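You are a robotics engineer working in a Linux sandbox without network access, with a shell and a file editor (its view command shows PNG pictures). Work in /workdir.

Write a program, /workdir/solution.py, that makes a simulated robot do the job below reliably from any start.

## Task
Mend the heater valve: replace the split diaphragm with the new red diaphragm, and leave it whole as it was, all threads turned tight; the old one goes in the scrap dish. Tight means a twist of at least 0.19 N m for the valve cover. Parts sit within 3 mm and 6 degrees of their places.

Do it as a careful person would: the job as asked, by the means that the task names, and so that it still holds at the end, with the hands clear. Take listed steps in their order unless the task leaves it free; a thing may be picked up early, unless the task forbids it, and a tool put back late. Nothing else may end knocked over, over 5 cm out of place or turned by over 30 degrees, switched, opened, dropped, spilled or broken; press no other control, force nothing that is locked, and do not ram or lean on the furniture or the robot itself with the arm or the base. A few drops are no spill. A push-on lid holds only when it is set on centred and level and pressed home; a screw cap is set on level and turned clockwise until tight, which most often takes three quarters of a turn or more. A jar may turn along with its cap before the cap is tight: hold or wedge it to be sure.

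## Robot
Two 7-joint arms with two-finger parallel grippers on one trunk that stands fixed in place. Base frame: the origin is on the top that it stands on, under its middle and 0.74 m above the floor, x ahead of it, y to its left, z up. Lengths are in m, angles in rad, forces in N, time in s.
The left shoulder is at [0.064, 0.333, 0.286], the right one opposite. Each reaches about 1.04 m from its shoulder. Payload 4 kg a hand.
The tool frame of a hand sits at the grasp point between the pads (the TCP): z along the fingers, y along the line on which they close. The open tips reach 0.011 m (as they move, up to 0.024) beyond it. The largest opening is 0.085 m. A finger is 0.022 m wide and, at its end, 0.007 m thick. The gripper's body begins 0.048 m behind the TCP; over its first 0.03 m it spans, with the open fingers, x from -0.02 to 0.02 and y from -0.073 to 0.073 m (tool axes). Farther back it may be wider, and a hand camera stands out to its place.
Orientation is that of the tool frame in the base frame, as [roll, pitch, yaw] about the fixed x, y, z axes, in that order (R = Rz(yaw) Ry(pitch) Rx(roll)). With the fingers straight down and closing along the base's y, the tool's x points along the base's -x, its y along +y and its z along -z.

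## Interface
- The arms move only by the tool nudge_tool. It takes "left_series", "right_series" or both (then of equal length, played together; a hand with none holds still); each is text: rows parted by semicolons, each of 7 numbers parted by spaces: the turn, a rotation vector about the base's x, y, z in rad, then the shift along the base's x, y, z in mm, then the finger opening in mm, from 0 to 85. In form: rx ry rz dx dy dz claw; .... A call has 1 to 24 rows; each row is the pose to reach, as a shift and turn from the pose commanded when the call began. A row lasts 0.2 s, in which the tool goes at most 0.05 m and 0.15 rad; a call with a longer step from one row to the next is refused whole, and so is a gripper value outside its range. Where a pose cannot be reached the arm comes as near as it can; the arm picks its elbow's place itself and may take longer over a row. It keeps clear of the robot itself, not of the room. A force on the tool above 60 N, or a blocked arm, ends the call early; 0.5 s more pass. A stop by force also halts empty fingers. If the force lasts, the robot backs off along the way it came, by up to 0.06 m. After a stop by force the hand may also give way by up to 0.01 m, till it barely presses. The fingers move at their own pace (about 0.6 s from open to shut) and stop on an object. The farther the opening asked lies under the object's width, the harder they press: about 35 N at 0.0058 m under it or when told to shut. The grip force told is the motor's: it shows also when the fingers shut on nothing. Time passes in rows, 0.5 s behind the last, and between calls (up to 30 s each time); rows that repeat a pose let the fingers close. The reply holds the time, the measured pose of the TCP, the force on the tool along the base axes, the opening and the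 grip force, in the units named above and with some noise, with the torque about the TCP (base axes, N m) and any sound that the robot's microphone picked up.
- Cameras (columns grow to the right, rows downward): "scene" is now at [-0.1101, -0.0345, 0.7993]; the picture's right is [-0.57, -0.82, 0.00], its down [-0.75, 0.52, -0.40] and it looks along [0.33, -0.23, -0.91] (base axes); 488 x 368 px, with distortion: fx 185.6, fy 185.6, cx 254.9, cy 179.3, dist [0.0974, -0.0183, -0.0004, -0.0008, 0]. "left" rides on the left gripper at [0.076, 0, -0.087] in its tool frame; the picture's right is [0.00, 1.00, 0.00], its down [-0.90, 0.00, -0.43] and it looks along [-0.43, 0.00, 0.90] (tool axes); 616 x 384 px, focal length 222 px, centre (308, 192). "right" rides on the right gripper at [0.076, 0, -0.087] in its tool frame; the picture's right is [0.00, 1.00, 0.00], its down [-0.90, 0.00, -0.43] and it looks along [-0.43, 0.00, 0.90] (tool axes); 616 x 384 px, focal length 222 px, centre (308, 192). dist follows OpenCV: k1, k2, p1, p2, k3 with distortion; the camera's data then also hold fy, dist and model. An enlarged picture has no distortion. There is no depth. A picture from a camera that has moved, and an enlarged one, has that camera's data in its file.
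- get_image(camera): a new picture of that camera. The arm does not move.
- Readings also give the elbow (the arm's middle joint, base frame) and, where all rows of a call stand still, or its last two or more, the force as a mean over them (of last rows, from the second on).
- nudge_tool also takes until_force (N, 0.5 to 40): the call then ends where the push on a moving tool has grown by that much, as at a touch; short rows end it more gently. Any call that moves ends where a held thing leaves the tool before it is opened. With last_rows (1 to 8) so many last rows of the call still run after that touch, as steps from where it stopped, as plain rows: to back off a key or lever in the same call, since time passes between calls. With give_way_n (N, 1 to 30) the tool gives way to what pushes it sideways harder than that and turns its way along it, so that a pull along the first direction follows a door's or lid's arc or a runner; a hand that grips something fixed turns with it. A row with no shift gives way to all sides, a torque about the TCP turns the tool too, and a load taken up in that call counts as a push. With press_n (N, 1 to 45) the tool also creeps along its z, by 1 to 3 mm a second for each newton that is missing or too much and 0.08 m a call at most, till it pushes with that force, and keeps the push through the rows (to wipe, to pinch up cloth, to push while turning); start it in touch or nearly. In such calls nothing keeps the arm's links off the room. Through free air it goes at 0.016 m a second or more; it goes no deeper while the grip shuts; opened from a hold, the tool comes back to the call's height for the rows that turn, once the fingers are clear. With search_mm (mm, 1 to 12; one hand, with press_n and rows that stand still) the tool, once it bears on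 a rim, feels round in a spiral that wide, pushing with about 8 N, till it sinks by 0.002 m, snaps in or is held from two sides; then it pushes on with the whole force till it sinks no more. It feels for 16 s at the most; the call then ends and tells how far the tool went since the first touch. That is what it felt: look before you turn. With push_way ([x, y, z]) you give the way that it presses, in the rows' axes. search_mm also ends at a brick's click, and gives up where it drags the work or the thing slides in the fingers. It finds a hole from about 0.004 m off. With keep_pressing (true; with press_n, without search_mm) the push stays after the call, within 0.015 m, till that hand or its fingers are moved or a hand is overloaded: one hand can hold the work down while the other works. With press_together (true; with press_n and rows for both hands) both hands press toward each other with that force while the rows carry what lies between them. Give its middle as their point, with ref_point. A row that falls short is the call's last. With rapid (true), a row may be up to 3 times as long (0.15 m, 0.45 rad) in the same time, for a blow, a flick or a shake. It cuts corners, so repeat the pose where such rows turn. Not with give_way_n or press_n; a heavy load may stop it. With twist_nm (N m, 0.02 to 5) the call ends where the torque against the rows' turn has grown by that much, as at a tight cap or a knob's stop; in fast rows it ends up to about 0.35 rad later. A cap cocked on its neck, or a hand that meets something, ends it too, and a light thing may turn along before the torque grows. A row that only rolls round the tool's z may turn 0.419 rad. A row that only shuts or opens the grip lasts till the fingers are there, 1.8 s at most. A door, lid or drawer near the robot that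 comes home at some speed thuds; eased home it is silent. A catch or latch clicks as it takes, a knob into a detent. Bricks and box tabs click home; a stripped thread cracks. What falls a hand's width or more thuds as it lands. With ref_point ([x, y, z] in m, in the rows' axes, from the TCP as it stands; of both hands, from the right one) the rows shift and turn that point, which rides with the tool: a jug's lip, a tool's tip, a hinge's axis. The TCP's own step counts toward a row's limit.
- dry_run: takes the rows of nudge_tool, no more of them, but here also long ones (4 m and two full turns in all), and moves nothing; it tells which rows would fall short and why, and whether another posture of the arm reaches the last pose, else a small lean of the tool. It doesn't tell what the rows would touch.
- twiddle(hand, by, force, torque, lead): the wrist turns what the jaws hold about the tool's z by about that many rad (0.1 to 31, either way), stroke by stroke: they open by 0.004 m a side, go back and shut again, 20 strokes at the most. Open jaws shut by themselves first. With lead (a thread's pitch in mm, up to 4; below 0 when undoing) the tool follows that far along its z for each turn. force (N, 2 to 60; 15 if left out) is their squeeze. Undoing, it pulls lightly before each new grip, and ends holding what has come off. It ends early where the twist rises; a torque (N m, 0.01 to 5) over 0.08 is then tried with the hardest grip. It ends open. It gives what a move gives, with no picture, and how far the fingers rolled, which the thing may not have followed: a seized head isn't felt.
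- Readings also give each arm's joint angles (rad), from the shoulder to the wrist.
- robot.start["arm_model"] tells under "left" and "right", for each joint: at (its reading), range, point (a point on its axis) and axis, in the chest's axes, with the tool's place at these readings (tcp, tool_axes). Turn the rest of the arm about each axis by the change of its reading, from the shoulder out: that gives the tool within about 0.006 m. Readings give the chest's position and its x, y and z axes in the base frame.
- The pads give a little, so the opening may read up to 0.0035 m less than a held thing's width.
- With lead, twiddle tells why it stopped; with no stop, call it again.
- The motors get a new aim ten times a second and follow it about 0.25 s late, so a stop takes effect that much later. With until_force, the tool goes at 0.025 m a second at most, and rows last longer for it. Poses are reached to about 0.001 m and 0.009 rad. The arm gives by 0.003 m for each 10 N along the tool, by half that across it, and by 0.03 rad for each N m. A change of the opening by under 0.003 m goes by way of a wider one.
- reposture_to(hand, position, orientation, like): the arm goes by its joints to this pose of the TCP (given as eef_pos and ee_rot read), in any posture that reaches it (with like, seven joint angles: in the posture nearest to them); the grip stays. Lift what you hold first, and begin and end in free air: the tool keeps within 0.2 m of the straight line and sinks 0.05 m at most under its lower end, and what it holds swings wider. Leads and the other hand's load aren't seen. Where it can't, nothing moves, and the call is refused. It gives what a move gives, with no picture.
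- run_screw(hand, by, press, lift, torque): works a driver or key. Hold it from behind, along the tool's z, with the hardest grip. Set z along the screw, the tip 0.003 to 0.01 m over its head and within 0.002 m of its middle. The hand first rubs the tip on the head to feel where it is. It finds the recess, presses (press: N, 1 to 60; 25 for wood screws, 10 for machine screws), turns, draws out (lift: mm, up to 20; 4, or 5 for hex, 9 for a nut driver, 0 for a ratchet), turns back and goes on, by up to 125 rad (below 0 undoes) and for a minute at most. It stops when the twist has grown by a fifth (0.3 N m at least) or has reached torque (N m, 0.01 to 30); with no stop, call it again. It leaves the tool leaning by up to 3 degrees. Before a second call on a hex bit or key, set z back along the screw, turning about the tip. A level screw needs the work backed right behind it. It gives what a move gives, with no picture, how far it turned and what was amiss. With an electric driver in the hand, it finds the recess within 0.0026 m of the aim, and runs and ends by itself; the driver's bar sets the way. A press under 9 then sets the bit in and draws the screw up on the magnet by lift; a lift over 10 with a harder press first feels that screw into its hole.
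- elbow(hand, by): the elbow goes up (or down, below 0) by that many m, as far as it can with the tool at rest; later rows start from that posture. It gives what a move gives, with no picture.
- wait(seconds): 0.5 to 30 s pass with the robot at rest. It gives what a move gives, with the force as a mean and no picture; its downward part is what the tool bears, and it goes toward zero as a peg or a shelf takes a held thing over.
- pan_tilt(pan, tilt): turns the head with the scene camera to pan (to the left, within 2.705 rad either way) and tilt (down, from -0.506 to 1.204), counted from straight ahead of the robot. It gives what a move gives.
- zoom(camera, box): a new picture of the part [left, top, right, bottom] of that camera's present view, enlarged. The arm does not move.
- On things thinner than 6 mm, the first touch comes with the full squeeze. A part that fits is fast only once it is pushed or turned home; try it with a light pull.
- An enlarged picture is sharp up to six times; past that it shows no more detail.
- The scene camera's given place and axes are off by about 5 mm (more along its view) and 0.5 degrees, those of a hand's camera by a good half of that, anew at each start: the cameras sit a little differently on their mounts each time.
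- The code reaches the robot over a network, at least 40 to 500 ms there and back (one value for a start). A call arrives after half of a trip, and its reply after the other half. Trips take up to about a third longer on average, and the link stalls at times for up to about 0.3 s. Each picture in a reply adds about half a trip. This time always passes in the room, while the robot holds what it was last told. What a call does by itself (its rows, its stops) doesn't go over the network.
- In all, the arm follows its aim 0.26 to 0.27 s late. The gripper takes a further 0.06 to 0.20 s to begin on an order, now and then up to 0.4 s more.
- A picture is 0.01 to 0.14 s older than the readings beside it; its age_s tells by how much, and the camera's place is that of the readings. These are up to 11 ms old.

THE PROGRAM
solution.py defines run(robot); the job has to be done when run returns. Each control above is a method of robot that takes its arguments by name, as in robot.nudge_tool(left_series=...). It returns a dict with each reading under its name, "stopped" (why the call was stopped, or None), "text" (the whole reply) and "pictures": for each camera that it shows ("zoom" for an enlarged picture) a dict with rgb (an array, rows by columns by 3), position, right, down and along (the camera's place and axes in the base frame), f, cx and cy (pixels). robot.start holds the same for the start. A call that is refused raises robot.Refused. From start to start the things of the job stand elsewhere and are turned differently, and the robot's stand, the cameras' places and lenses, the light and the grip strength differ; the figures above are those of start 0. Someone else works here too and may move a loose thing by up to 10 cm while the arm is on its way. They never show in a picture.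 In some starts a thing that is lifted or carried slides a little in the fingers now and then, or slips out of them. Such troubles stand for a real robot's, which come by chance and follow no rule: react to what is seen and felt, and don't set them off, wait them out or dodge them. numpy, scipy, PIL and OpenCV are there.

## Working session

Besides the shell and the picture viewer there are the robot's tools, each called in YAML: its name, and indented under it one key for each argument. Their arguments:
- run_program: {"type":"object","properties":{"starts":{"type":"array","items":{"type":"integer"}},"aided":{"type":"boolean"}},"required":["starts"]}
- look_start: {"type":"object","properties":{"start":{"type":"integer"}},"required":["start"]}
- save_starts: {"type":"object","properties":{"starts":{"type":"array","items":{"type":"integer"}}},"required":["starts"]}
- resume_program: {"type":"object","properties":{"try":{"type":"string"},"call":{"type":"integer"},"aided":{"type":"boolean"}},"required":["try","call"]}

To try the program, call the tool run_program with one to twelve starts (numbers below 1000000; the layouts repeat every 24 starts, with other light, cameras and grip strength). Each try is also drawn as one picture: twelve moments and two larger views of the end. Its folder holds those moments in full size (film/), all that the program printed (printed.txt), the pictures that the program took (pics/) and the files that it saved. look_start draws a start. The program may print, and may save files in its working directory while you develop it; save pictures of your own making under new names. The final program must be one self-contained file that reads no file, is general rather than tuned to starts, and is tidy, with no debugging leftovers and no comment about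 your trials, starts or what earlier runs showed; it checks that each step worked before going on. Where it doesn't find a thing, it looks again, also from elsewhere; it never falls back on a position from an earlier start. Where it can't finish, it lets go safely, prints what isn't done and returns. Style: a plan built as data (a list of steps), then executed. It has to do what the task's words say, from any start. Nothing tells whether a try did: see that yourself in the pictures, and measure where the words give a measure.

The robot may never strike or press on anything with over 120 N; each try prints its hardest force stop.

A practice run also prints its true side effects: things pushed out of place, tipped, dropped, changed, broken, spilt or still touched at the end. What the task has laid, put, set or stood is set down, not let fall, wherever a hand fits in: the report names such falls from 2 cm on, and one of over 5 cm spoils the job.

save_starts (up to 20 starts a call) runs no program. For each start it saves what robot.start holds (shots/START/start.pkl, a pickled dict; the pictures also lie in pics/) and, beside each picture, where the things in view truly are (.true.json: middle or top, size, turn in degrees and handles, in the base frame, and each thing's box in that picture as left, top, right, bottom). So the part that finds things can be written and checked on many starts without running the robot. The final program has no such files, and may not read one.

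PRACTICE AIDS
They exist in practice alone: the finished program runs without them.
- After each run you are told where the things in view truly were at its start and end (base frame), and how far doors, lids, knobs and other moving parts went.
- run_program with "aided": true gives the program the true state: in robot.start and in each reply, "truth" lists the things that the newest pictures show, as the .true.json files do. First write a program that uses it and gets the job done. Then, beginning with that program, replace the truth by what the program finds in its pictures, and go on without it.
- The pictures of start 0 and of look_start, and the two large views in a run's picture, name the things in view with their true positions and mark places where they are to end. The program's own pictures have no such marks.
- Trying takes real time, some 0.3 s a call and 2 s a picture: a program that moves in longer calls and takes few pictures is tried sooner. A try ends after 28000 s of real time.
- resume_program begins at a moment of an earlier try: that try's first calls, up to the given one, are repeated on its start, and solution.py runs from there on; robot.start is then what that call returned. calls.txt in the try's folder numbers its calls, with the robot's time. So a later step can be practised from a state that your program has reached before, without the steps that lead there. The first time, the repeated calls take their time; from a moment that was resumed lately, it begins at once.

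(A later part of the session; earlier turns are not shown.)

```bash
cd /workdir && cat src/00_head.py src/10_parts.py src/40_arm.py
```

```text
"""Mend the heater valve: open it, swap the diaphragm, and close it tight again.

One hand does the work and sees with its own camera.  Lengths are in m, angles in rad.
A pose is a pair (point, axes): a place, and a 3 x 3 matrix with the axes as its columns.
"""
from collections import namedtuple
from contextlib import suppress
from itertools import product

import cv2
import numpy as np
from scipy import ndimage
from scipy.optimize import least_squares
from scipy.spatial.transform import Rotation, Slerp

UP = np.array([0.0, 0.0, 1.0])
TURN = 2 * np.pi


class Trouble(Exception):
    """A step did not work out; it may be tried again."""


# ---------------------------------------------------------------- geometry

def length(v):
    return np.linalg.norm(v, axis=-1)


def unit(v):
    return v / np.maximum(length(v), 1e-12)[..., None]


def dot(a, b):
    return (a * b).sum(-1)


def wrap(angle, period=TURN):
    return (angle + period / 2) % period - period / 2


def heading(yaw):
    """Level unit vectors that point along yaw."""
    return np.stack([np.cos(yaw), np.sin(yaw), 0 * np.asarray(yaw)], -1)


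def turn_by(vector):
    return Rotation.from_rotvec(vector).as_matrix()


def turn_of(axes):
    return Rotation.from_matrix(axes).as_rotvec()


def tipped_to(axis):
    """The least turn that takes the vertical to this axis."""
    normal = np.cross(UP, axis) + [1e-9, 0.0, 0.0]
    return turn_by(unit(normal) * np.arctan2(length(normal), axis[..., 2])[..., None])


def tilt_of(axis):
    return float(np.arccos(np.clip(axis[2], -1, 1)))


def compose(a, b):
    return a[0] + (a[1] @ b[0][..., None])[..., 0], a[1] @ b[1]


def invert(pose):
    return -pose[1].T @ pose[0], pose[1].T


def raised(pose, by):
    return pose[0] + by * UP, pose[1]


def hand_axes(yaw, lean):
    """Tool axes with a level closing line, the camera on the side of yaw, and the wrist
    leaning toward that side by lean."""
    yaw, lean = np.broadcast_arrays(yaw, lean)
    side, c, s = heading(yaw), np.cos(lean)[..., None], np.sin(lean)[..., None]
    x, z = c * side - s * UP, -s * side - c * UP
    return np.stack([x, np.cross(z, x), z], -1)


def yaw_and_lean(axes):
    yaw = np.arctan2(axes[..., 0, 1], -axes[..., 1, 1])
    return yaw, np.arctan2(-dot(axes[..., 2], heading(yaw)), -axes[..., 2, 2])

# ---------------------------------------------------------------- the things

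# A round part, measured from the middle of its foot.
#   edges: circles at which a shade ends, as (shade, radius, height on the side that faces the
#          camera, height on the far side, +1 if the shade lies inside and -1 if outside)
#   posts: upright cylinders (radius, bottom, top) that make it up; the last one is gripped
#   seat:  height of its foot in the valve;  bite: height down to which the pads may reach
Part = namedtuple("Part", "name edges posts seat bite")
UNSEEN = np.nan

COVER = Part("valve cover", (("yellow", 0.0378, 0.0012, 0.0141, 1), ("light", 0.0035, 0.0545, 0.0545, -1)),
             ((0.0375, 0.0, 0.014), (0.026, 0.014, 0.031), (0.0155, 0.031, 0.054)), 0.045, 0.036)
PIN = Part("push pin", (("white", 0.01845, 0.0027, 0.0027, 1),),
           ((0.0185, 0.0, 0.003), (0.0105, 0.003, 0.019), (0.003, 0.019, 0.056)), 0.053, 0.023)
NEW = Part("red diaphragm", (("red", 0.028, 0.0024, 0.005, 1),),
           ((0.028, 0.0, 0.005), (0.007, 0.005, 0.018)), 0.050, 0.0075)
OLD = NEW._replace(name="split diaphragm", edges=(("black", *NEW.edges[0][1:]),))

# The shut valve is known by its cover, the open one by its rim and what lies within.
SHUT = Part("valve", (("yellow", 0.0378, UNSEEN, 0.0594, 1),), ((0.0375, 0.0, 0.076), (0.0155, 0.076, 0.099)), None, None)
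WHOLE = SHUT._replace(edges=(("yellow", 0.0378, 0.046, 0.0594, 1), ("yellow", 0.003, UNSEEN, 0.1076, -1)))
RIM = ("brass", 0.0332, UNSEEN, 0.056, 1)
EMPTY = Part("valve", (RIM, ("brass", 0.02165, 0.051, 0.051, -1)), ((0.035, 0.0, 0.05), (0.007, 0.05, 0.068)), None, None)
WORN = EMPTY._replace(edges=(RIM, ("brass", 0.02845, 0.0546, 0.0549, -1)))
MENDED = EMPTY._replace(edges=(RIM, ("brass", 0.029, 0.0562, 0.0545, -1)))
DISH = Part("scrap dish", None, ((0.072, 0.0, 0.02),), None, None)

# The things that have the shade of a part.
LOOKALIKES = {PIN.name: ("valve", DISH.name), COVER.name: ("valve",)}

SURFACES = {"table": 0.0, "mat": 0.008}
PLATE_RADIUS, PLATE_HEIGHT, RIM_HEIGHT = 0.075, 0.035, 0.056
THREAD_LENGTH, THREAD_PITCH = 0.005, 0.002
DISH_SIDE, DISH_FLOOR = 0.11, 0.004

# The leaflet stands on a foot and leans back.  Its drawings (across, up the slope, radius)
# have the colours of the real parts.
LEAFLET_WIDTH, LEAFLET_DEPTH, LEAFLET_SLOPE, LEAFLET_LEAN = 0.42, 0.193, 0.305, np.pi / 6
LEAFLET_DRAWINGS = np.array([[0.134, 0.064, 0.03], [0.0, 0.082, 0.022], [-0.135, 0.082, 0.012],
                             [0.0, 0.229, 0.008], [-0.128, 0.195, 0.008]])
LEAFLET_BLANKS = np.array([[u, s] for u in (-0.195, -0.066, 0.06, 0.195) for s in (0.012, 0.14, 0.19, 0.235)])
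FACE = turn_by([-LEAFLET_LEAN, 0, 0])


def leaflet_distance(leaflet, points):
    """Distance of points from the leaflet, whose pose is the middle of its front edge."""
    u, v, z = np.moveaxis((points - leaflet[0]) @ leaflet[1], -1, 0)
    front = z * np.sin(LEAFLET_LEAN) - v * np.cos(LEAFLET_LEAN)
    top = LEAFLET_SLOPE * np.cos(LEAFLET_LEAN)
    section = np.maximum(np.maximum(front, -v), np.maximum(v - LEAFLET_DEPTH, z - top))
    side = np.abs(u) - LEAFLET_WIDTH / 2
    return np.hypot(np.maximum(section, 0), np.maximum(side, 0)) + np.minimum(np.maximum(section, side), 0)


def height_of(part):
    return part.posts[-1][2]


def boxes_of(posts):
    return np.array([[[-radius, -radius, bottom], [radius, radius, top]] for radius, bottom, top in posts])


def tip_reach(opening):
    """How far the fingertips stand out beyond the TCP."""
    return 0.0235 - 0.0125 * (opening / 0.085) ** 2


def finger_boxes(opening):
    """Boxes in the tool frame that enclose what the camera sees of its own gripper."""
    half, reach = opening / 2, tip_reach(opening)
    one = np.array([[[-0.012, half - 0.001, -0.05], [0.012, half + 0.0085, reach + 0.0005]],
                    [[-0.012, half, -0.05], [0.012, half + 0.016, reach - 0.007]],
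                    [[-0.02, half, -0.08], [0.02, 0.04 + 0.9 * half, reach - 0.046]]])
    return np.vstack([one, np.sort(one * [1, -1, 1], axis=1), [[[-0.04, -0.075, -0.08], [0.018, 0.075, -0.05]]]])


def hidden(eye, points, screens):
    """Which points are screened from the eye; each named screen is a pose with boxes in it."""
    found = np.zeros(points.shape[:-1], bool)
    for (origin, axes), boxes in screens.values():
        start = (eye - origin) @ axes
        slowness = 1 / (np.moveaxis((points - eye) @ axes, -1, 0) + 1e-12)
        for low, high in boxes:
            enter, leave = 0.0, 0.995
            for k in range(3):
                a, b = (low[k] - start[k]) * slowness[k], (high[k] - start[k]) * slowness[k]
                enter, leave = np.maximum(enter, np.minimum(a, b)), np.minimum(leave, np.maximum(a, b))
            found |= enter < leave
    return found

# ---------------------------------------------------------------- the arm and its room

# Balls (x, y, z, radius in the tool frame) that enclose the hand and the wrist.
HAND_BALLS = np.array([
    [0, -0.048, -0.035, 0.020], [0, 0.048, -0.035, 0.020],
    [0, -0.048, -0.065, 0.026], [0, 0.048, -0.065, 0.026],
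    [0, 0, -0.085, 0.045], [0, 0, -0.130, 0.046], [-0.052, 0, -0.085, 0.030],
    [0.080, -0.010, -0.085, 0.025], [0.080, 0.010, -0.085, 0.025],
    [0.055, -0.028, -0.150, 0.028], [0.055, 0.028, -0.150, 0.028],
    [0, 0, -0.180, 0.048], [0, 0, -0.240, 0.052], [0, 0, -0.310, 0.062]])
# The camera mast between the arms, as upright posts (x, y, radius, bottom, top).
MAST = [(0.0, 0.0, 0.055, 0.0, 0.12), (0.04, 0.0, 0.04, 0.05, 0.12), (-0.07, 0.0, 0.045, 0.05, 0.14),
        (-0.01, 0.0, 0.035, 0.0, 0.40), (-0.05, 0.0, 0.06, 0.40, 0.90)]
LINK_RADIUS, CLEARANCE = 0.055, 0.012
PARK_RADIUS, PARK_HEIGHT = 0.35, 0.38
DETOURS = (np.array([[0.0, 0.0], [0.05, 0.0], [0.1, 0.0]]), 0.1 * ROUND[::12, :2], 0.2 * ROUND[::12, :2])
ROW_SHIFT, ROW_TURN = 0.04, 0.125
ARM_GIVE = 0.00033
WIDE_OPEN, SHUT_TIGHT = 0.085, 0.0
ORIGIN = (np.zeros(3), np.eye(3))


def strides_along(points, axes, step):
    """How many rows each stride from one pose to the next needs, with rows of this length."""
    spins = length(turn_of(axes[1:] @ axes[:-1].transpose(0, 2, 1)))
    return np.maximum(length(np.diff(points, axis=0)) / step, spins / ROW_TURN) + 1e-6


class Room:
    """What the arm must keep off: upright posts, the leaflet and the table."""

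    def __init__(self):
        self.fixed = list(MAST)
        self.things = {}
        self.leaflet = None

    def distance(self, points, skip=()):
        posts = np.array(self.fixed + [post for name, own in self.things.items()
                                       if name not in skip for post in own])
        x, y, z = (points[..., k, None] for k in range(3))
        across = np.sqrt((x - posts[:, 0]) ** 2 + (y - posts[:, 1]) ** 2) - posts[:, 2]
        along = np.maximum(z - posts[:, 4], posts[:, 3] - z)
        outside = np.sqrt(np.maximum(across, 0) ** 2 + np.maximum(along, 0) ** 2)
        nearest = (outside + np.minimum(np.maximum(across, along), 0)).min(-1)
        if self.leaflet is not None:
            nearest = np.minimum(nearest, leaflet_distance(self.leaflet, points) - 0.008)
        return nearest

    def screens(self):
        """What hides the table from a camera."""
        boxes = np.array([[[x - 0.9 * r, y - 0.9 * r, bottom], [x + 0.9 * r, y + 0.9 * r, top]]
                          for x, y, r, bottom, top in self.fixed])
        screens = {"robot": (ORIGIN, boxes)}
        if self.leaflet is not None:
            half = LEAFLET_WIDTH / 2 + 0.012
            screens["leaflet"] = ((self.leaflet[0], self.leaflet[1] @ FACE),
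                                  [[[-half, 0, -0.01], [half, 0.01, LEAFLET_SLOPE + 0.012]]])
            screens["its foot"] = (self.leaflet, [[[-half, -0.008, -0.01], [half, LEAFLET_DEPTH + 0.01, 0.005]]])
        return screens


class Arm:
    """One arm: its readings, its commanded pose, what it holds, and what poses suit it."""

    def __init__(self, robot, hand, room):
        self.robot, self.hand, self.room = robot, hand, room
        model = robot.start["arm_model"][hand]
        joints = np.array(model["point"]) + robot.start["chest position"]
        self.shoulder = np.array([*joints[0, :2], joints[1, 2]])
        self.upper = length(joints[3] - joints[1])
        self.fore = length(joints[5] - joints[3])
        self.wrist = length(np.array(model["tcp"]) - model["point"][5])
        self.roll_sign = np.sign(np.array(model["axis"][6]) @ np.array(model["tool_axes"])[:, 2])
        room.fixed += [(*self.shoulder[:2], 0.050, 0.0, 0.20), (*self.shoulder[:2], 0.068, 0.20, 0.35)]
        self.reply = robot.start
        self.aim = self.pose
        self.park_bearing = 0.7 * self.bearing(self.aim[0])[1]
        self.opening = WIDE_OPEN
        self.held = self.in_hand = self.held_width = self.lost = None
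        self.gains, self.mount = np.ones(3), np.zeros(6)
        self.gains *= white_balance([self.view(robot.start["pictures"][hand])], TABLE_HUE)
        self.first_view = self.view(robot.start["pictures"][hand])
        self.camera = compose(invert(self.pose), self.first_view.told)

    # -- readings

    def read(self, name):
        return np.array(self.reply[f"{self.hand}_{name}"])

    @property
    def pose(self):
        return self.read("eef_pos"), Rotation.from_euler("xyz", self.read("ee_rot")).as_matrix()

    @property
    def width(self):
        return float(self.read("grip_width"))

    @property
    def force(self):
        return self.read("wrist_force")

    @property
    def foot(self):
        """Where the foot of the held part is."""
        return compose(self.pose, self.in_hand)[0]

    @property
    def sag(self):
        """How far the held part could slide down and still be in the fingers."""
        top = self.in_hand[0] + height_of(self.held) * self.in_hand[1][:, 2]
        return max(tip_reach(self.held_width) - top[2], 0.004)

    @property
    def carry_height(self):
        return self.sag + 0.014

    def is_at(self, pose, within):
        """Whether the tool, out to a span from its TCP, is at this pose."""
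        point, axes = self.pose
        return max(length(point - pose[0]), 0.14 * length(turn_of(axes.T @ pose[1]))) < within

    def twist_about(self, point):
        """The torque on the hand about the vertical through this point."""
        return float((self.read("moment") + np.cross(self.pose[0] - point, self.force))[2])

    # -- pictures

    def own_screens(self, pose):
        screens = {"fingers": (pose, finger_boxes(self.width))}
        if self.held:
            screens[self.held.name] = compose(pose, self.in_hand), boxes_of(self.held.posts)
        return screens

    def view(self, picture):
        return View(picture, self.gains, self.mount, {**self.room.screens(), **self.own_screens(self.pose)})

    def look(self):
        return self.view(self.robot.get_image(camera=self.hand)["pictures"][self.hand])

    def pixels_of(self, points):
        """Where points given in the tool frame lie in the camera's picture."""
        local = (points - self.camera[0]) @ self.camera[1]
        return self.first_view.centre + self.first_view.focal * local[..., :2] / np.maximum(local[..., 2:], 1e-6)

    def zoom(self, points):
        """An enlarged picture that takes in these points."""
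        size = np.array(self.first_view.rgb.shape[1::-1])
        pixels = self.pixels_of((points - self.pose[0]) @ self.pose[1])
        low, high = pixels.min(0), pixels.max(0)
        half = size * np.clip(((high - low) / size).max(), 1 / 6, 0.9) / 2
        middle = np.clip((low + high) / 2, half, size - half)
        box = [int(value) for value in (*(middle - half), *(middle + half))]
        return self.view(self.robot.zoom(camera=self.hand, box=box)["pictures"]["zoom"])

    def sight(self, points, axes, targets):
        """For each tool pose, which of the targets its camera sees."""
        local = np.einsum("nkj,nji->nki", targets - points[:, None], axes)
        pixels, size = self.pixels_of(local), np.array(self.first_view.rgb.shape[1::-1])
        return ((pixels > 20) & (pixels < size - 20)).all(-1) & ~hidden(self.camera[0], local, self.own_screens(ORIGIN))

    # -- judging poses

    def bearing(self, points):
        """Distance and direction of points from the arm's foot."""
        offset = points[..., :2] - self.shoulder[:2]
        return length(offset), np.arctan2(offset[..., 1], offset[..., 0])

    def over(self, radius, bearing, height):
        return self.shoulder * [1, 1, 0] + np.expand_dims(radius, -1) * heading(bearing) + np.multiply.outer(height, UP)

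    def parked(self, roll):
        """A pose high over the table and drawn back, with the hand turned by roll."""
        return self.over(PARK_RADIUS, self.park_bearing, PARK_HEIGHT), hand_axes(self.park_bearing + roll, 0.0)

    def strain(self, points, axes, skip=(), opening=None):
        """For each tool pose: 0 if it is easy to reach, elbow up, and clear of everything;
        about 1 where a joint's limit or an obstacle is met."""
        z = axes[..., 2] + 0 * points
        wrist = points - self.wrist * z
        offset = wrist - self.shoulder
        span, level = length(offset), length(offset[..., :2])
        out = unit(offset * [1, 1, 0])
        across = np.cross(UP, out)
        bend = np.arccos(np.clip((self.upper ** 2 + span ** 2 - self.fore ** 2) / (2 * self.upper * span), -1, 1))
        rise = np.arctan2(offset[..., 2], level) + bend
        elbow = self.shoulder + self.upper * (np.cos(rise)[..., None] * out + np.sin(rise)[..., None] * UP)
        forearm = unit(wrist - elbow)
        hinge = unit(np.cross(forearm, z))
        flex, twist, roll = np.arccos(np.clip([dot(forearm, z), dot(hinge, across), -dot(hinge, axes[..., 1])], -1, 1))

        links = np.stack([elbow, (elbow + wrist) / 2, (self.shoulder + 2 * elbow) / 3], -2)
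        gap = np.minimum(self.hand_gap(points, axes, skip, opening), self.room.distance(links, skip).min(-1) - LINK_RADIUS)
        if self.room.leaflet is not None:
            # Behind a leaning hand the elbow may swing out and down by as much.
            for way in (-1, 1):
                swing = way * length(z[..., :2])[..., None] * across - (1 + z[..., 2:]) * UP
                swung = elbow + self.upper * np.sin(bend)[..., None] * swing
                links = np.stack([swung, (swung + wrist) / 2], -2)
                gap = np.minimum(gap, leaflet_distance(self.room.leaflet, links).min(-1) - LINK_RADIUS)

        excess = [(0.260 - span) / 0.016, (span - 0.705) / 0.025, (0.15 - level) / 0.06, (-0.5 - out[..., 0]) / 0.3,
                  (0.35 - flex) / 0.25, (flex - 1.8) / 0.2, (twist - 1.7) / 0.5, (roll - 2.45) / 0.45, 1 - gap / CLEARANCE]
        return np.maximum(excess, 0).max(0)

    def hand_gap(self, points, axes, skip, opening):
        """For each tool pose, how far the hand and what it holds keep from the obstacles and the table."""
        half = (self.width if opening is None else opening) / 2 + 0.006
        balls = np.vstack([HAND_BALLS, [[0, -half, 0.006, 0.013], [0, half, 0.006, 0.013]]])
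        if self.held:
            rim = self.held.posts[0][0] * ROUND[::12] - max(self.sag - 0.008, 0) * UP
            balls = np.vstack([balls, np.insert(self.in_hand[0] + rim @ self.in_hand[1].T, 3, 0.002, axis=1)])
        centres = points[..., None, :] + np.einsum("...ij,kj->...ki", axes, balls[:, :3])
        over_table = centres[..., :len(HAND_BALLS), 2] - HAND_BALLS[:, 3] + 0.006
        return np.minimum((self.room.distance(centres, skip) - balls[:, 3]).min(-1), over_table.min(-1))

    def roll_at(self, points, axes):
        """The hand's yaw, counted from straight away from the arm's foot."""
        return wrap(yaw_and_lean(axes)[0] - self.bearing(points)[1])

    @property
    def roll(self):
        """The same for the commanded pose, on the side that the last joint is wound to."""
        wound = -self.roll_sign * self.read("joint angles")[6]
        return wound + wrap(self.roll_at(*self.aim) - wound)

    # -- moving

    def play(self, poses, opening=None, **options):
        """Runs through the poses, a row each; tells why the arm stopped early, if it did."""
        if opening is not None:
            self.opening = min(opening, WIDE_OPEN)
        for first in range(0, len(poses), 24):
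            part = poses[first:first + 24]
            rows = [[*turn_of(axes @ self.aim[1].T), *(1000 * (point - self.aim[0])), 1000 * self.opening]
                    for point, axes in part]
            series = ";".join(" ".join(f"{value:.4f}" for value in row) for row in rows)
            self.reply = self.robot.nudge_tool(**{self.hand + "_series": series}, **options)
            self.aim = self.pose if self.reply["stopped"] or "search_mm" in options else part[-1]
            if "press_n" in options and not self.reply["stopped"]:
                # Pressing has sunk the commanded pose below the tool by as much as the arm gives.
                self.aim = raised(self.aim, self.pose[0][2] - ARM_GIVE * self.force[2] - self.aim[0][2])
            if self.held and (self.width < 0.7 * self.held_width or "left the tool" in str(self.reply["stopped"])):
                self.lost, self.held = self.held, None
                raise Trouble(f"the {self.lost.name} slipped out of the fingers")
            if self.reply["stopped"]:
                return self.reply["stopped"]
        return None

    def line(self, goal, step=ROW_SHIFT):
        """The rows of a straight move to the goal."""
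        shift, spin = goal[0] - self.aim[0], turn_of(goal[1] @ self.aim[1].T)
        count = int(max(1, np.ceil(length(shift) / step), np.ceil(length(spin) / ROW_TURN)))
        return [(self.aim[0] + shift * k / count, turn_by(spin * k / count) @ self.aim[1])
                for k in range(1, count + 1)]

    def move(self, goal, step=ROW_SHIFT, opening=None, **options):
        return self.play(self.line(goal, step), opening, **options)

    def rise_to(self, height, step=ROW_SHIFT):
        self.move(raised(self.aim, max(height - self.aim[0][2], 0)), step)

    def unwind(self):
        """Close to its foot the arm may wind up its shoulder joints; turns them back, high in free air."""
        if abs(self.read("joint angles")[2]) > 1.5:
            self.rise_to(PARK_HEIGHT)
            point, axes = self.parked(0.0)
            self.reply = self.robot.reposture_to(
                hand=self.hand, position=point.tolist(), orientation=Rotation.from_matrix(axes).as_euler("xyz").tolist(),
                like=[-self.park_bearing, 0.1, 0.0, 1.5, 0.0, 1.5, 0.0])
            self.aim = self.pose

    def rest(self, **options):
        """Plays rows that stand still, which also gives the force as a mean."""
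        self.play([self.aim] * 4, **options)

    def fingers(self, opening):
        self.play([self.aim] * 2, opening)

    def route(self, goal, bulge, opening):
        """A way that swings round the arm's foot, bulging outward and sideways, at heights that keep it
        clear, and low with a load.  Gives its cost and its poses."""
        ends = []
        for pose, roll in ((self.aim, self.roll), (goal, self.roll_at(*goal))):
            yaw, lean = yaw_and_lean(pose[1])
            askew = turn_of(hand_axes(yaw, lean).T @ pose[1])
            ends.append(np.array([*self.bearing(pose[0]), roll, lean, *askew]))
        path = np.linspace(*ends, 41)
        path[:, :2] += np.outer(np.sin(np.linspace(0, np.pi, len(path))), bulge / [1, PARK_RADIUS])
        track = self.over(path[:, 0], path[:, 1], 0.0)
        axes = hand_axes(path[:, 1] + path[:, 2], path[:, 3]) @ turn_by(path[:, 4:])
        strides = strides_along(track, axes, ROW_SHIFT) * ROW_SHIFT

        first, last = self.aim[0][2], goal[0][2]
        lowest = min(first, last)
        if self.held:
            lowest = min(lowest, self.carry_height - min((axes @ self.in_hand[0])[:, 2]))
        heights = np.sort(np.append(np.arange(lowest, 0.45, 0.012), (first, last)))
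        points = track[:, None] + heights[:, None] * UP
        toll = 2 + 300 * self.strain(points, axes[:, None], opening=opening) ** 2 + heights * (25 if self.held else -1)
        climb = np.cumsum(toll * np.gradient(heights), 1)
        level = np.searchsorted(heights, first)
        total, came_from = np.abs(climb[0] - climb[0, level]), [np.full(len(heights), level)]
        for k, stride in enumerate(strides, 1):
            options = total + stride * toll[k] + np.abs(climb[k, :, None] - climb[k])
            total = options.min(1)
            came_from.append(options.argmin(1))

        level = np.searchsorted(heights, last)
        cost, cells = total[level], []
        for k in reversed(range(len(path))):
            way = 1 if came_from[k][level] > level else -1
            cells += [(k, index) for index in range(level, came_from[k][level] + way, way)]
            level = came_from[k][level]
        stations, levels = np.array(cells[::-1]).T
        return cost, points[stations, levels], axes[stations]

    def way_to(self, goal, opening):
        """The poses of the best way to the goal; None if none is clear."""
        ways = []
        for bulges in DETOURS:
            ways += [self.route(goal, bulge, opening) for bulge in bulges]
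            _, points, axes = min(ways, key=lambda way: way[0])
            strain = self.strain(points, axes, opening=opening)
            excess = strain.max() - max(strain[0], strain[-1])
            if excess < 0.5:
                break
        return (points, axes) if excess < 1 else None

    def travel(self, goal, opening=None):
        """Goes to the goal by a way that is clear."""
        if not self.is_at(self.aim, 0.004):
            self.aim = self.pose
        way = self.way_to(goal, max(self.width, opening or 0))
        if way is None:
            raise Trouble("there is no clear way")
        points, axes = way
        rows = np.append(0, np.cumsum(strides_along(points, axes, 0.015 if self.held else 0.025)))
        marks = np.interp(np.linspace(0, rows[-1], int(rows[-1]) + 2)[1:], rows, np.arange(len(rows)))
        between = Slerp(np.arange(len(axes)), Rotation.from_matrix(axes))(marks).as_matrix()
        places = np.stack([np.interp(marks, np.arange(len(points)), values) for values in points.T], -1)
        stopped = self.play(list(zip(places, between)), opening)
        if not stopped and not self.is_at(goal, 0.0016):
            self.aim = self.pose
            stopped = self.move(goal)
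        if stopped or not self.is_at(goal, 0.006):
            self.aim = self.pose
            raise Trouble(f"the arm did not get there ({stopped})")

    def settle(self, point):
        """Corrects the commanded pose till the hand stands right over the point."""
        for _ in range(3):
            error = (point - self.pose[0]) * [1, 1, 0]
            if length(error) < 0.0006:
                break
            self.move((self.aim[0] + 0.7 * error, self.aim[1]))
```

```bash
cd /workdir && sed -n 318,475p src/50_job.py; cat dev/drop2.py dev/hooks.py dev/yaws.py dev/lg.sh dev/tr.sh
```

```text
    def choose_grip(self, part, onward):
        """The hand's pose on the part, with a lean that also suits the place that it goes on to."""
        choices = []
        for lean in LEANS:
            hold = hold_on(part, lean)
            pose, cost = self.easiest(part, self.poses[part.name], hold, self.beside(part))
            choices.append((cost + 0.4 * abs(lean) + (onward(part, hold)[1] if onward else 0), pose))
        return min(choices, key=lambda choice: choice[0])[1]

    # -- taking

    def grip(self, part, width):
        self.arm.fingers(SHUT_TIGHT)
        if abs(self.arm.width - width) > 0.003:
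            raise Trouble(f"the fingers did not get the {part.name}")

    def close_on(self, part, goal):
        """Sinks round the part with open fingers, sees that it is still there, and grips it.
        Gives the hand's pose for the grip as the part lies now."""
        arm, mark = self.arm, self.valve if part in self.fitted else part
        arm.travel(raised(goal, hover_height(part)), clear_opening(part))
        if arm.move(goal, step=0.005, until_force=8):
            raise Trouble(f"the fingers met something on the way to the {part.name}")
        expected = self.poses[mark.name]
        pose, quality = fit(mark, [arm.zoom(hull(mark, expected, 0.012))], expected, SLIDING)
        if quality < 0.4:
            raise Trouble(f"the {part.name} is not between the fingers")
        self.note(mark, pose)
        goal = goal[0] + pose[0] - expected[0], goal[1]
        arm.move(goal)
        self.grip(part, grip_width(part))
        return goal

    def take_up(self, part, in_hand):
        """Lifts the gripped part clear, gently at first."""
        arm, start, in_valve = self.arm, self.arm.aim, "valve" in self.beside(part)
        if arm.move(raised(start, 0.012), step=0.002, until_force=9) or arm.force[2] < -5:
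            arm.move(start, step=0.003)
            if part is COVER and in_valve:
                self.count_in(COVER)
            raise Trouble(f"the {part.name} does not come away")
        arm.held, arm.in_hand, arm.held_width = part, in_hand, arm.width
        self.tries = 0
        if part in self.fitted:
            self.fitted.remove(part)
        self.note(self.valve, level_at(self.centre))
        self.lift_clear(in_valve)

    def lift_clear(self, of_valve):
        arm = self.arm
        height = self.valve_top + arm.sag + 0.006 if of_valve else arm.carry_height
        arm.move(raised(arm.aim, max(height - arm.foot[2], 0)), step=0.012)

    def stand_up(self, part):
        """Grips a fallen part across its rim, swings it as near upright as the hand can, and sets it down.
        It is not set down on edge, as it would roll away."""
        arm, (foot, axes) = self.arm, self.poses[part.name]
        (radius, _, top), tilt = part.posts[0], tilt_of(axes[:, 2])
        opening, pad = min(2 * radius + 0.02, WIDE_OPEN), (tip_reach(2 * radius) - 0.008) * UP
        leans, choices = np.arange(-1.25, 0.8, 0.1), []
        releases = [(0.8 * radius * UP - hand @ pad, hand) for hand in hand_axes(0.0, leans)]
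        place = level_at(self.free_place(part, hold_on(part, 0.0)))
        onward = np.array([self.costs(place, hold, [part.name], opening)[2].min() for hold in releases])
        towards = np.arctan2(axes[1, 2], axes[0, 2])
        for way, yaw in product((1, -1), YAWS[::3] if tilt > np.pi - 0.15 else [towards]):
            hands = hand_axes(yaw + (way < 0) * np.pi, leans)
            points = foot + top / 2 * axes[:, 2] - hands @ pad
            strain = arm.strain(np.stack([points, points + 0.04 * UP, points + 0.08 * UP]), hands, [part.name], opening)
            left = tilt + way * (leans - leans[:, None])
            cost = strain.max(0)[:, None] + onward + np.abs(left - 0.2) + 2 * (np.abs(left - 1.65) < 0.35)
            first, last = np.unravel_index(np.argmin(cost), cost.shape)
            choices.append((cost[first, last], (points[first], hands[first]), releases[last]))
        _, goal, release = min(choices, key=lambda choice: choice[0])
        arm.travel(raised(goal, 0.07), opening)
        if arm.move(goal, step=0.004, until_force=5):
            raise Trouble(f"the fingers met something on the way to the fallen {part.name}")
        self.grip(part, 2 * radius)
        self.take_up(part, invert(release))
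        self.put_down_by_touch()

    def find_again(self, part):
        """Looks whether the part has fallen over, and stands it up if so."""
        for _ in range(5):
            if not self.survey(part) or tilt_of(self.poses[part.name][1][:, 2]) < FALLEN:
                return
            self.stand_up(part)
        raise Trouble(f"the {part.name} does not stay upright")

    def pick_up(self, part, onward=None):
        """Takes the part from wherever it is, with a grip that suits the place that it goes on to.
        Every other try begins with a look at whether the part has fallen over."""
        if self.arm.held:
            return
        if part is COVER and part in self.fitted:
            return self.unscrew_cover()
        self.tries += 1
        if self.tries > 1 and part in self.fitted:
            self.fitted.remove(part)
        if self.tries % 2 == 0:
            self.find_again(part)
        mark, slack = (self.valve, SLIDING) if part in self.fitted else (part, TUMBLING)
        goal = self.approach(mark, lambda: self.choose_grip(part, onward), slack, hover_height(part))
        self.take_up(part, compose(invert(self.close_on(part, goal)), self.poses[part.name]))

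    def check_hold(self):
        """Sees how the part lies in the fingers.  If that can't be made out, the part is put down."""
        arm, part = self.arm, self.arm.held
        pose = compose(arm.pose, arm.in_hand)
        view = arm.zoom(np.vstack([hull(part, pose, 0.015), hull(part, raised(pose, -arm.sag), 0.008)]))
        best, quality = None, 0.45
        for swing, sunk in product((0.0, 0.25, -0.25), np.append(np.arange(0, arm.sag, 0.006), -0.006)):
            within = compose((np.zeros(3), turn_by([0, swing, 0])), compose(invert(arm.pose), raised(pose, -sunk)))
            found = fit(part, [view], arm.pose, SLIPPING, within)
            if found[1] > quality:
                best, quality = found
            if quality > 0.7:
                break
        if best is None:
            self.put_down_by_touch()
            raise Trouble(f"the {part.name} sat askew in the fingers")
        arm.in_hand = compose(invert(arm.pose), best)

    # -- putting

    def upright_over(self, point):
        """The hand's pose, near its present one, that holds the part upright with its foot at the point."""
        axes = tipped_to((self.arm.aim[1] @ self.arm.in_hand[1])[:, 2]).T @ self.arm.aim[1]
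        return point - axes @ self.arm.in_hand[0], axes

    def lower(self, depth, step, force=3):
        """Sinks till the held part touches, but no deeper than this; gives the height of its foot at the touch."""
        arm = self.arm
        if not arm.move(raised(arm.aim, depth - arm.foot[2]), step=step, until_force=force):
            raise Trouble(f"there is nothing under the {arm.held.name}")
        return arm.foot[2]

    def let_go(self):
        arm, part = self.arm, self.arm.held
        pose, arm.held = level_at(arm.foot), None
        self.note(part, pose)
        arm.fingers(arm.width + 0.022)
        arm.move(raised(arm.aim, hover_height(part)), step=0.01)

    def over_floor(self, part, floor, hold, skip):
        """The hand's pose in which it carries the part in, with this hold, over a place; and its cost."""
        goal, cost = self.easiest(part, level_at(floor), hold, skip)
        return raised(goal, (self.arm.carry_height if self.arm.held else 0.04) + (0.012 if skip else -floor[2])), cost

    def carry_to(self, floor, skip):
        self.arm.travel(self.over_floor(self.arm.held, floor, invert(self.arm.in_hand), skip)[0])

    def set_down(self, floor, skip):
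        """Sets the held part down with its foot at this point."""
        arm, part = self.arm, self.arm.held
        self.carry_to(floor, skip)
        self.check_hold()
        if arm.move(raised(self.upright_over(floor), 0.008), step=0.004, until_force=4) \

# ======== development only: let the cover fall back on the valve once; measure the breakaway twist at the end
_lc = Repair.lift_clear; _ONCE = []
def _lift(self, of_valve):
    arm = self.arm
    if not _ONCE:
        _ONCE.append(1); arm.move(raised(arm.aim, 0.01)); arm.fingers(0.04); log('DROPPED')
        arm.lost, arm.held = arm.held, None
        raise Trouble('DEV dropped')
    _lc(self, of_valve)
Repair.lift_clear = _lift
_rg = Repair.regrip
def _regrip(self, *a):
    r = _rg(self, *a)
    if _ONCE and OLD in self.fitted: self.arm.look(); log('yaw', _T['heater valve']['yaw'], _T['valve cover']['yaw'], _T['valve cover']['centre'], _T['valve cover']['tilt'])
    return r
Repair.regrip = _regrip
def _break(self):
    arm = self.arm; start, _ = self.grip_cover(1); log('BREAK'); start = arm.pose
    for k in range(1, 9):
        arm.play([self.screwed(start, 0.03 * k)] * 4, **FIRM_PRESS); arm.twist_about(self.centre)
    arm.fingers(0.055); arm.rise_to(0.2)
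PLAN = PLAN + [('break', _break)]

# ======== development log (not part of the final program)
import json as _json, time as _time, traceback as _tb
np.set_printoptions(precision=4, suppress=True, linewidth=250)
_LOG = open('log.txt', 'w'); _T = {}; _N = [0]; _J = []; _TAG = ['']
def log(*a): print(*a, file=_LOG, flush=True)
def _mm(v): return np.round(np.asarray(v) * 1000, 1).tolist()
_TN = {'valve': 'heater valve'}
def _truth(part):
    t = _T.get(_TN.get(part.name, part.name))
    if not t: return ''
    c = np.array(t['centre']); c[2] -= t['size'][2] / 2 if t['tilt'] < 3 else height_of(part) / 2
    return c, t['tilt']
class _Spy:
    def __init__(s, r): s.r = r; s.start = r.start; s.Refused = r.Refused; s.see(r.start)
    def see(s, r):
        for t in r.get('truth') or []: _T[t['name']] = t
    def __getattr__(s, n):
        def call(**k):
            _N[0] += 1; r = getattr(s.r, n)(**k); s.see(r)
            h = k.get('camera') or k.get('hand') or ('left' if 'left_series' in k else 'right')
            if n in ('zoom', 'get_image'):
                a = _J[0].arms[h != 'left']
                log(f'  {_N[0]} {n} {h}')
                open('views.jsonl', 'a').write(_json.dumps(dict(n=_N[0], tag=_TAG[0], valve=_J[0].poses['valve'][0].tolist() if 'valve' in _J[0].poses else None, in_hand=a.held and [x.tolist() for x in a.in_hand], tool=[x.tolist() for x in a.pose], hand=h, width=a.width, held=a.held and a.held.name, mount=a.mount.tolist(), gains=a.gains.tolist(), truth=list(_T.values()), fitted=[p.name for p in _J[0].fitted])) + '\n')
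            elif h + '_eef_pos' in r:
                R = Rotation.from_euler('xyz', r[h + '_ee_rot']).as_matrix(); y, l = yaw_and_lean(R)
                o = {x: v for x, v in k.items() if 'series' not in x}; rows = k.get(h + '_series', '').count(';') + 1
                log(f"  {_N[0]} {n[:5]} {h[0]} x{rows} {o or ''} t{r['time']} p{_mm(r[h+'_eef_pos'])} y{np.degrees(y):.0f} l{np.degrees(l):.1f} F{r[h+'_wrist_force']} M{r[h+'_moment']} {'foot'+str(_mm(compose((np.array(r[h+'_eef_pos']),R),_J[0].arm.in_hand)[0])) if _J and _J[0].arm and _J[0].arm.held else ''} w{r[h+'_grip_width']} g{r[h+'_gripper_force']} q{np.round(r[h+'_joint angles'],1).tolist()}",
                    ('STOP ' + r['stopped'][:150]) if r['stopped'] else '', *['HEARD ' + x for x in r['text'].split('\n') if 'sound' in x.lower() or 'heard' in x.lower()])
            return r
        return call
_fit = fit
def fit(part, views, frame, slack, within=None, **k):
    pose, q = _fit(part, views, frame, slack, within, **k); t = _truth(part)
    log(f'    fit {part.name} {"hand" if within else ""} q{q:.2f} at{_mm(pose[0])} tilt{np.degrees(tilt_of(pose[1][:,2])):.1f}', f'err{_mm(pose[0]-t[0])} T{t[1]}' if t else '',
        f'inhand{_mm(compose(invert(frame),pose)[0])} a{np.degrees(yaw_and_lean(pose[1].T@frame[1])[1]):.1f}' if within else '')
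    return pose, q
_fs = fit_solid
def fit_solid(part, views, places):
    t0 = _time.process_time(); pose, q = _fs(part, views, places); t = _T.get(part.name, {})
    log(f'    solid {part.name} s{q:.2f} at{_mm(pose[0])} axis{pose[1][:,2].round(2)} tilt{np.degrees(tilt_of(pose[1][:,2])):.0f} mid{_mm(pose[0]+height_of(part)/2*pose[1][:,2])} T{t.get("centre")} {t.get("tilt")} {_time.process_time()-t0:.0f}s')
    return pose, q
_cal = calibrate
def calibrate(views, valve):
    r = _cal(views, valve); log('    calibrate', _mm(r[0]), _mm(r[1][0]), _mm(r[2])); return r
def _wrap(name):
    f = getattr(Repair, name)
    def g(self, *a, **k):
        t0 = _time.process_time(); r = f(self, *a, **k)
        log(f'    {name}', getattr(a[0], 'name', a[0]) if a and not isinstance(a[0], np.ndarray) else '', '->', _mm(r[0]) if isinstance(r, tuple) else r, f'{_time.process_time()-t0:.1f}s'); return r
    setattr(Repair, name, g)
for _n in ('spot', 'free_place', 'lower'): _wrap(_n)
_tw = Arm.twist_about
def _t(self, p): r = _tw(self, p); log('    twist', round(r, 3)); return r
Arm.twist_about = _t
_init = Repair.__init__
def _i(self, robot): _J.append(self); _init(self, robot)
Repair.__init__ = _i
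def _step(title, f):
    def g(self, *a):
        log('==', title)
        try: f(self, *a)
        except Exception as e: log('!!', repr(e), [x.name for x in _tb.extract_tb(e.__traceback__)][1:]); raise
    return g
PLAN = [(e[0], _step(e[0], e[1]), *e[2:]) for e in PLAN]
_run = run
def run(robot):
    _run(_Spy(robot)); log('cpu', _time.process_time(), 'calls', _N[0])
import json,sys,glob
for d in sorted(glob.glob(f'/workdir/runs/{sys.argv[1]}*')):
    last=None; out=[]
    for l in open(d+'/views.jsonl'):
        e=json.loads(l); T={t['name']:t for t in e['truth']}
        a=[T[k].get('yaw') for k in ('heater valve',) if k in T]
        if a and a!=last: out.append(f"{e['n']}:{a[0]:.0f}")
        last=a or last
    print(d[-7:],' '.join(out))
#!/bin/bash
# lg.sh run from to : compact log
sed -n "${2:-1},${3:-\$}p" /workdir/runs/$1/log.txt | sed -E "s/ q\[.*\]//; s/; the commanded pose is now the measured one//; s/stopped in row/row/; s/ \((left|right) hand\)//; s/, /,/g; s/'//g; s/nudge //" | cut -c1-${W:-210}
#!/bin/bash
# tr.sh run pattern before after : log around troubles
for n in $(grep -n "^!!.*$2" /workdir/runs/$1/log.txt | cut -d: -f1 | head -${5:-3}); do echo "--- $1"; /workdir/dev/lg.sh $1 $((n-$3)) $((n+$4)); done
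```

```bash
cd /workdir && ls runs | tail -30; python dev/yaws.py 027; python dev/yaws.py 026
```

```text
024_start61
024_start62
024_start63
024_start64
024_start65
024_start66
024_start67
024_start68
024_start69
024_start70
024_start71
025_start67
025_start69
025_start70
026_start60
026_start61
026_start62
026_start63
026_start64
026_start65
026_start66
026_start67
026_start68
026_start69
026_start70
026_start71
027_start63
027_start66
027_start69
027_start70
start63 4:-37 84:-33
start66 4:-91 82:-89 101:-88 117:-64
start69 5:-62 89:-61 123:-43 128:-31
start70 5:-105 88:-102 120:-35 288:-34
start60 4:151
start61 4:172 84:171
start62 4:-53 91:-49 261:-51
start63 4:-37 79:-32 241:-36
start64 5:-44 253:-45
start65 5:156 172:155
start66 4:-91 79:-85 238:-84
start67 4:-105 79:-103 257:-104
start68 4:137
start69 5:-62 87:-61 129:-44 314:-46
start70 4:-105 83:-104 258:-108
start71 4:-169 202:-168 257:-169
```

```bash
cd /workdir && n=$(grep -n "== unscrew" runs/027_start70/log.txt | head -1 | cut -d: -f1); W=200 dev/lg.sh 027_start70 $((n+8)) $((n+135)) | grep -v "x2  t" | cut -c1-190
```

```text
  34 l x1  t74.8 p[234.2,255.5,105.8] y-59 l19.8 F[0.1,0.1,-0.3] M[-0.02,-0.01,0.0]  w0.0531 g0.1 
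  36 l x4 {press_n: 16,push_way: [0,0,-1]} t77.9 p[233.8,255.3,105.7] y-59 l20.0 F[-1.9,0.4,15.7] M[-0.02,0.09,0.01]  w0.0304 g33.3 
  37 l x21 {press_n: 16,push_way: [0,0,-1]} t83.0 p[236.2,258.8,105.9] y-15 l20.1 F[-0.2,2.5,16.3] M[-0.05,0.05,-0.08]  w0.0304 g33.2 
  39 l x8  t87.6 p[233.9,255.9,105.3] y-60 l20.0 F[-0.4,0.7,0.3] M[-0.03,-0.02,0.0]  w0.0531 g0.1 
  41 l x14  t93.0 p[233.9,261.3,106.0] y31 l20.0 F[-2.7,1.2,-0.3] M[0.01,-0.04,-0.06]  w0.0303 g32.6 
  43 l x14  t98.3 p[234.3,255.2,107.0] y-60 l19.7 F[-0.1,0.2,-0.2] M[0.01,0.02,-0.02]  w0.0534 g0.0 
  45 l x14  t103.7 p[234.2,261.5,107.5] y31 l19.9 F[-2.1,3.3,3.6] M[0.01,-0.02,-0.01]  w0.0303 g32.5 
  47 l x14  t109.5 p[233.7,255.7,106.9] y-60 l19.7 F[-0.5,-0.1,0.2] M[0.03,0.01,-0.02]  w0.0535 g0.1 
  49 l x14  t114.8 p[234.2,261.4,107.7] y30 l19.8 F[-2.2,6.3,0.8] M[-0.01,-0.08,-0.05]  w0.0303 g32.5 
  51 l x14  t120.6 p[234.5,255.6,108.0] y-60 l19.7 F[0.0,0.7,0.2] M[0.02,0.02,-0.01]  w0.0531 g0.1 
  53 l x14  t126.0 p[234.3,261.5,108.3] y31 l19.8 F[-2.0,6.5,-0.2] M[-0.01,-0.04,-0.07]  w0.0303 g32.7 
  55 l x14  t131.9 p[233.9,255.8,107.6] y-60 l20.0 F[-0.8,-0.4,0.8] M[-0.02,-0.02,0.0]  w0.0528 g0.1 
  57 l x14  t137.2 p[234.1,261.2,108.5] y30 l20.0 F[-3.5,6.2,0.2] M[0.0,-0.06,-0.07]  w0.0304 g33.4 
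  59 l x14  t143.2 p[233.8,254.9,108.1] y-60 l19.9 F[0.1,0.1,1.2] M[0.0,0.03,-0.02]  w0.053 g0.2 
  61 l x14  t149.0 p[234.5,261.8,108.8] y31 l20.0 F[-2.0,1.8,0.6] M[0.0,-0.1,-0.08]  w0.0307 g33.1 
  63 l x14  t154.4 p[234.5,255.4,108.5] y-59 l19.6 F[0.1,-0.3,-0.7] M[0.0,0.04,0.01]  w0.0531 g0.0 
  65 l x14  t159.8 p[233.9,261.6,109.2] y31 l19.9 F[-1.9,5.1,-2.9] M[0.05,-0.03,-0.04]  w0.0305 g32.8 
  67 l x14  t165.3 p[234.0,255.8,109.1] y-60 l19.7 F[1.1,0.4,0.3] M[0.02,0.05,0.01]  w0.0532 g0.0 
  69 l x14  t170.7 p[233.9,261.1,110.1] y31 l20.0 F[-4.0,4.1,1.2] M[0.01,-0.09,-0.06]  w0.0306 g33.1 
  70 l x13 {until_force: 5} t172.7 p[233.7,261.1,110.1] y31 l19.9 F[-2.6,3.6,0.0] M[-0.04,-0.04,-0.04]  w0.0306 g33.0 STOP row 5: the force on the tool changed by as much as was asked; the c
  72 l x14  t178.2 p[236.0,255.2,110.0] y-59 l20.0 F[-0.7,-0.8,-0.5] M[0.01,0.01,0.01]  w0.0534 g0.1 
  74 l x14  t183.6 p[235.4,261.9,110.3] y30 l20.1 F[-3.8,6.3,1.9] M[-0.05,-0.08,-0.12]  w0.0306 g32.5 
  75 l x13 {until_force: 5} t185.5 p[235.4,261.8,110.3] y31 l20.1 F[-2.3,2.4,0.0] M[-0.09,-0.05,0.0]  w0.0306 g32.9 STOP row 5: the force on the tool changed by as much as was asked; the com
  77 l x14  t190.7 p[235.1,254.9,110.3] y-60 l19.8 F[-0.7,0.6,0.2] M[0.01,0.0,0.01]  w0.0532 g0.0 
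  79 l x14  t196.0 p[235.6,261.1,111.1] y31 l19.6 F[-2.0,2.4,-0.4] M[0.09,0.05,-0.01]  w0.0303 g32.5 
  80 l x13 {until_force: 5} t199.5 p[236.4,259.5,116.3] y30 l19.6 F[0.5,-0.3,-2.1] M[0.02,0.01,-0.02]  w0.0303 g32.8 
  81 l x7 {until_force: 9} t201.8 p[236.3,259.9,129.5] y30 l19.6 F[-0.4,0.4,-2.3] M[0.01,0.01,-0.02]  w0.0303 g32.7 
  82 l x1  t202.8 p[237.3,259.9,139.1] y30 l19.6 F[-0.1,0.4,-1.5] M[0.01,-0.02,0.05] foot[234.7,258.6,78.8] w0.0303 g32.7 
DROPPED
!! Trouble(DEV dropped) [pick_up,unscrew_cover,take_up,_lift]
  85 l x4  t207.7 p[236.4,260.1,170.4] y30 l19.5 F[-0.1,-0.6,-0.5] M[0.0,0.02,-0.01]  w0.0531 g0.0 
== unscrew the cover
  86 l x4  t209.5 p[282.2,283.3,128.1] y30 l19.9 F[0.5,0.2,-0.4] M[0.01,0.01,0.01]  w0.0531 g0.0 
  87 l x1  t210.7 p[281.3,285.2,128.3] y30 l19.8 F[-0.2,0.2,0.2] M[-0.01,0.0,0.01]  w0.0531 g0.0 
  88 zoom left
    fit valve cover  q0.05 at[240.0,265.4,-0.6] tilt8.3 err[9.0,6.4,-50.6] T0 
    spot valve cover -> [230.0,258.0,45.0] 0.1s
    fit valve cover  q0.54 at[231.8,259.2,47.5] tilt8.9 err[0.8,0.2,-2.5] T0 
  89 l x16  t215.8 p[231.6,259.6,206.4] y-60 l-0.2 F[-0.7,0.0,0.0] M[0.0,0.04,0.02]  w0.0531 g0.1 
  90 zoom left
    fit valve cover  q0.48 at[231.0,259.1,49.4] tilt0.6 err[0.0,0.1,-0.6] T0 
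    fit valve cover  q0.49 at[231.0,259.1,49.3] tilt0.7 err[0.0,0.1,-0.7] T0 
  91 l x4  t218.6 p[230.9,257.7,157.3] y-60 l10.2 F[0.0,-0.4,0.1] M[0.01,0.0,0.0]  w0.0531 g0.0 
  92 l x1  t219.7 p[232.5,257.6,156.6] y-60 l10.1 F[-0.3,-0.1,-0.6] M[-0.02,0.05,0.0]  w0.0531 g0.1 
  93 zoom left
    fit valve cover  q0.77 at[231.3,259.0,50.4] tilt0.6 err[0.3,0.0,0.4] T0 
  94 l x1  t221.5 p[233.7,258.3,157.9] y-60 l10.1 F[0.5,0.3,-0.1] M[0.01,0.02,-0.01]  w0.0531 g0.0 
  95 l x10 {until_force: 8} t224.4 p[233.6,257.0,110.9] y-60 l10.2 F[-1.1,0.3,0.8] M[0.02,-0.01,-0.02]  w0.0531 g0.1 
  96 zoom left
    fit valve cover  q0.71 at[231.7,258.6,50.4] tilt0.6 err[0.7,-0.4,0.4] T0 
  97 l x1  t226.1 p[233.7,257.1,109.8] y-60 l10.1 F[0.4,-0.6,0.1] M[-0.01,-0.01,0.02]  w0.0531 g0.1 
  99 l x6 {until_force: 9} t229.2 p[234.1,257.4,110.0] y-60 l10.3 F[1.2,2.2,-0.9] M[0.0,0.03,0.02]  w0.0302 g32.9 STOP row 3: the force on the tool changed by as much as was asked; the comma
  100 l x1  t230.3 p[234.1,257.4,110.0] y-60 l10.3 F[1.2,1.7,-0.2] M[0.01,0.0,-0.04]  w0.0302 g32.4 
!! Trouble(the valve cover does not come away) [pick_up,take_up]
  102 l x7  t234.3 p[233.0,257.3,170.2] y-60 l10.2 F[-0.8,0.4,0.2] M[-0.01,-0.01,-0.01]  w0.0532 g0.0 
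== unscrew the cover
  103 l x5  t236.3 p[231.6,255.8,158.0] y-90 l20.0 F[0.2,0.1,-0.7] M[0.0,-0.01,0.02]  w0.0532 g0.0 
  104 zoom left
    fit valve  q1.00 at[233.1,260.5,5.1] tilt0.0 err[1.1,0.5,5.1] T0 
  105 l x5  t239.0 p[235.2,257.9,157.8] y-60 l19.9 F[0.7,0.1,0.5] M[0.02,-0.01,0.04]  w0.0532 g0.1 
  106 l x10 {until_force: 8} t241.9 p[234.0,258.1,110.9] y-61 l19.9 F[0.3,-0.4,0.3] M[0.01,0.01,-0.01]  w0.0532 g0.0 
  107 zoom left
    fit valve  q0.97 at[233.3,259.3,5.1] tilt0.0 err[1.3,-0.7,5.1] T0 
  108 l x1  t243.7 p[234.9,257.3,111.0] y-61 l19.9 F[0.7,0.4,-0.6] M[0.01,0.01,-0.02]  w0.0532 g0.1 
  110 l x4 {press_n: 16,push_way: [0,0,-1]} t247.6 p[233.9,257.0,111.1] y-61 l20.1 F[-1.5,0.7,16.3] M[0.07,0.03,0.03]  w0.0303 g32.8 
  111 l x21 {press_n: 16,push_way: [0,0,-1]} t252.8 p[239.2,257.9,106.9] y-16 l19.6 F[3.3,0.0,17.8] M[-0.01,-0.14,-0.18]  w0.0311 g32.4 
  113 l x8  t257.1 p[235.2,256.8,111.0] y-61 l20.0 F[-0.3,0.5,0.7] M[0.04,0.0,0.0]  w0.0531 g0.1 
  115 get_image left
yaw -102.0 120.0 [0.232,0.26,0.077] 0
  116 l x14  t263.8 p[236.8,261.5,112.3] y29 l19.9 F[0.8,-0.4,0.0] M[0.03,-0.01,-0.03]  w0.0327 g32.7 
  117 l x13 {until_force: 5} t268.0 p[236.7,261.7,118.0] y29 l19.8 F[0.0,0.9,-1.7] M[0.03,-0.01,-0.01]  w0.0327 g32.8 
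  118 l x7 {until_force: 9} t270.4 p[235.7,261.6,129.5] y29 l19.8 F[-1.4,0.2,-2.4] M[0.01,-0.01,0.03]  w0.0327 g33.1 
  119 l x6  t272.5 p[235.4,261.5,189.8] y29 l19.8 F[-0.2,-0.3,-0.7] M[-0.01,0.03,0.0] foot[232.6,260.2,129.5] w0.0327 g33.1 
== put the cover aside
  120 get_image left
    free_place valve cover -> [0.15  0.45  0.008] 1.1s
  121 l x24  t279.9 p[194.1,451.8,88.8] y74 l20.1 F[0.7,-1.4,-2.2] M[-0.01,0.0,0.01] foot[193.1,448.5,28.5] w0.0327 g32.6 
  122 l x3  t281.4 p[151.0,452.8,89.7] y83 l19.8 F[0.0,0.3,-1.1] M[0.03,0.02,0.0] foot[150.3,449.8,29.4] w0.0327 g33.2 
  123 zoom left
    fit valve cover hand q0.95 at[150.8,448.3,29.6] tilt0.5 err[0.8,0.3,-0.4] T0 inhand[16.1,0.7,58.1] a19.4
  124 l x4 {until_force: 4} t283.7 p[149.3,454.0,76.4] y82 l19.5 F[-0.2,0.4,-2.0] M[0.01,-0.01,-0.01] foot[149.4,449.8,16.3] w0.0327 g32.6 
  125 l x21 {until_force: 3} t286.9 p[149.9,454.2,67.7] y82 l19.4 F[-1.3,0.9,-1.4] M[-0.01,0.07,-0.05] foot[150.0,450.1,7.6] w0.0327 g33.0 STOP row 11: the force on the tool changed by as mu
    lower -0.004 -> 0.007589253768173633 0.0s
  127 l x5  t290.4 p[149.3,455.0,115.4] y82 l19.4 F[0.2,0.2,0.1] M[0.02,0.02,0.01]  w0.0552 g0.1 
  128 zoom left
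    fit valve cover  q0.96 at[149.6,449.8,7.9] tilt0.3 err[0.6,0.8,-0.1] T0 
== put the push pin aside
  129 l x14  t295.1 p[234.8,259.9,165.1] y0 l9.4 F[0.7,0.2,0.4] M[0.01,0.01,0.02]  w0.0552 g0.1 
  130 zoom left
    fit valve  q0.83 at[232.4,258.5,0.0] tilt0.0 err[0.4,0.5,0.0] T0 
  131 l x1  t297.5 p[233.9,259.6,164.9] y0 l9.5 F[0.8,0.0,-0.3] M[0.02,0.0,0.02]  w0.0284 g0.1 
  132 l x13 {until_force: 8} t301.0 p[232.9,259.2,101.4] y0 l9.6 F[0.0,-0.7,0.0] M[-0.02,-0.02,-0.01]  w0.0284 g0.1 
  133 zoom left
    fit valve  q0.90 at[232.7,258.8,0.0] tilt0.0 err[0.7,0.8,0.0] T0 
  134 l x1  t302.8 p[234.1,259.9,101.5] y0 l9.5 F[-0.1,0.0,-0.6] M[0.01,-0.01,-0.01]  w0.0284 g0.2 
  136 l x6 {until_force: 9} t306.7 p[234.4,258.5,113.4] y0 l9.5 F[-0.9,0.0,0.0] M[-0.01,-0.02,-0.02]  w0.0059 g31.4 
  137 l x4  t308.5 p[233.5,259.7,153.6] y0 l9.5 F[0.2,-1.1,-0.3] M[0.02,-0.01,0.02] foot[232.0,259.5,105.6] w0.0059 g31.3 
  138 get_image left
```

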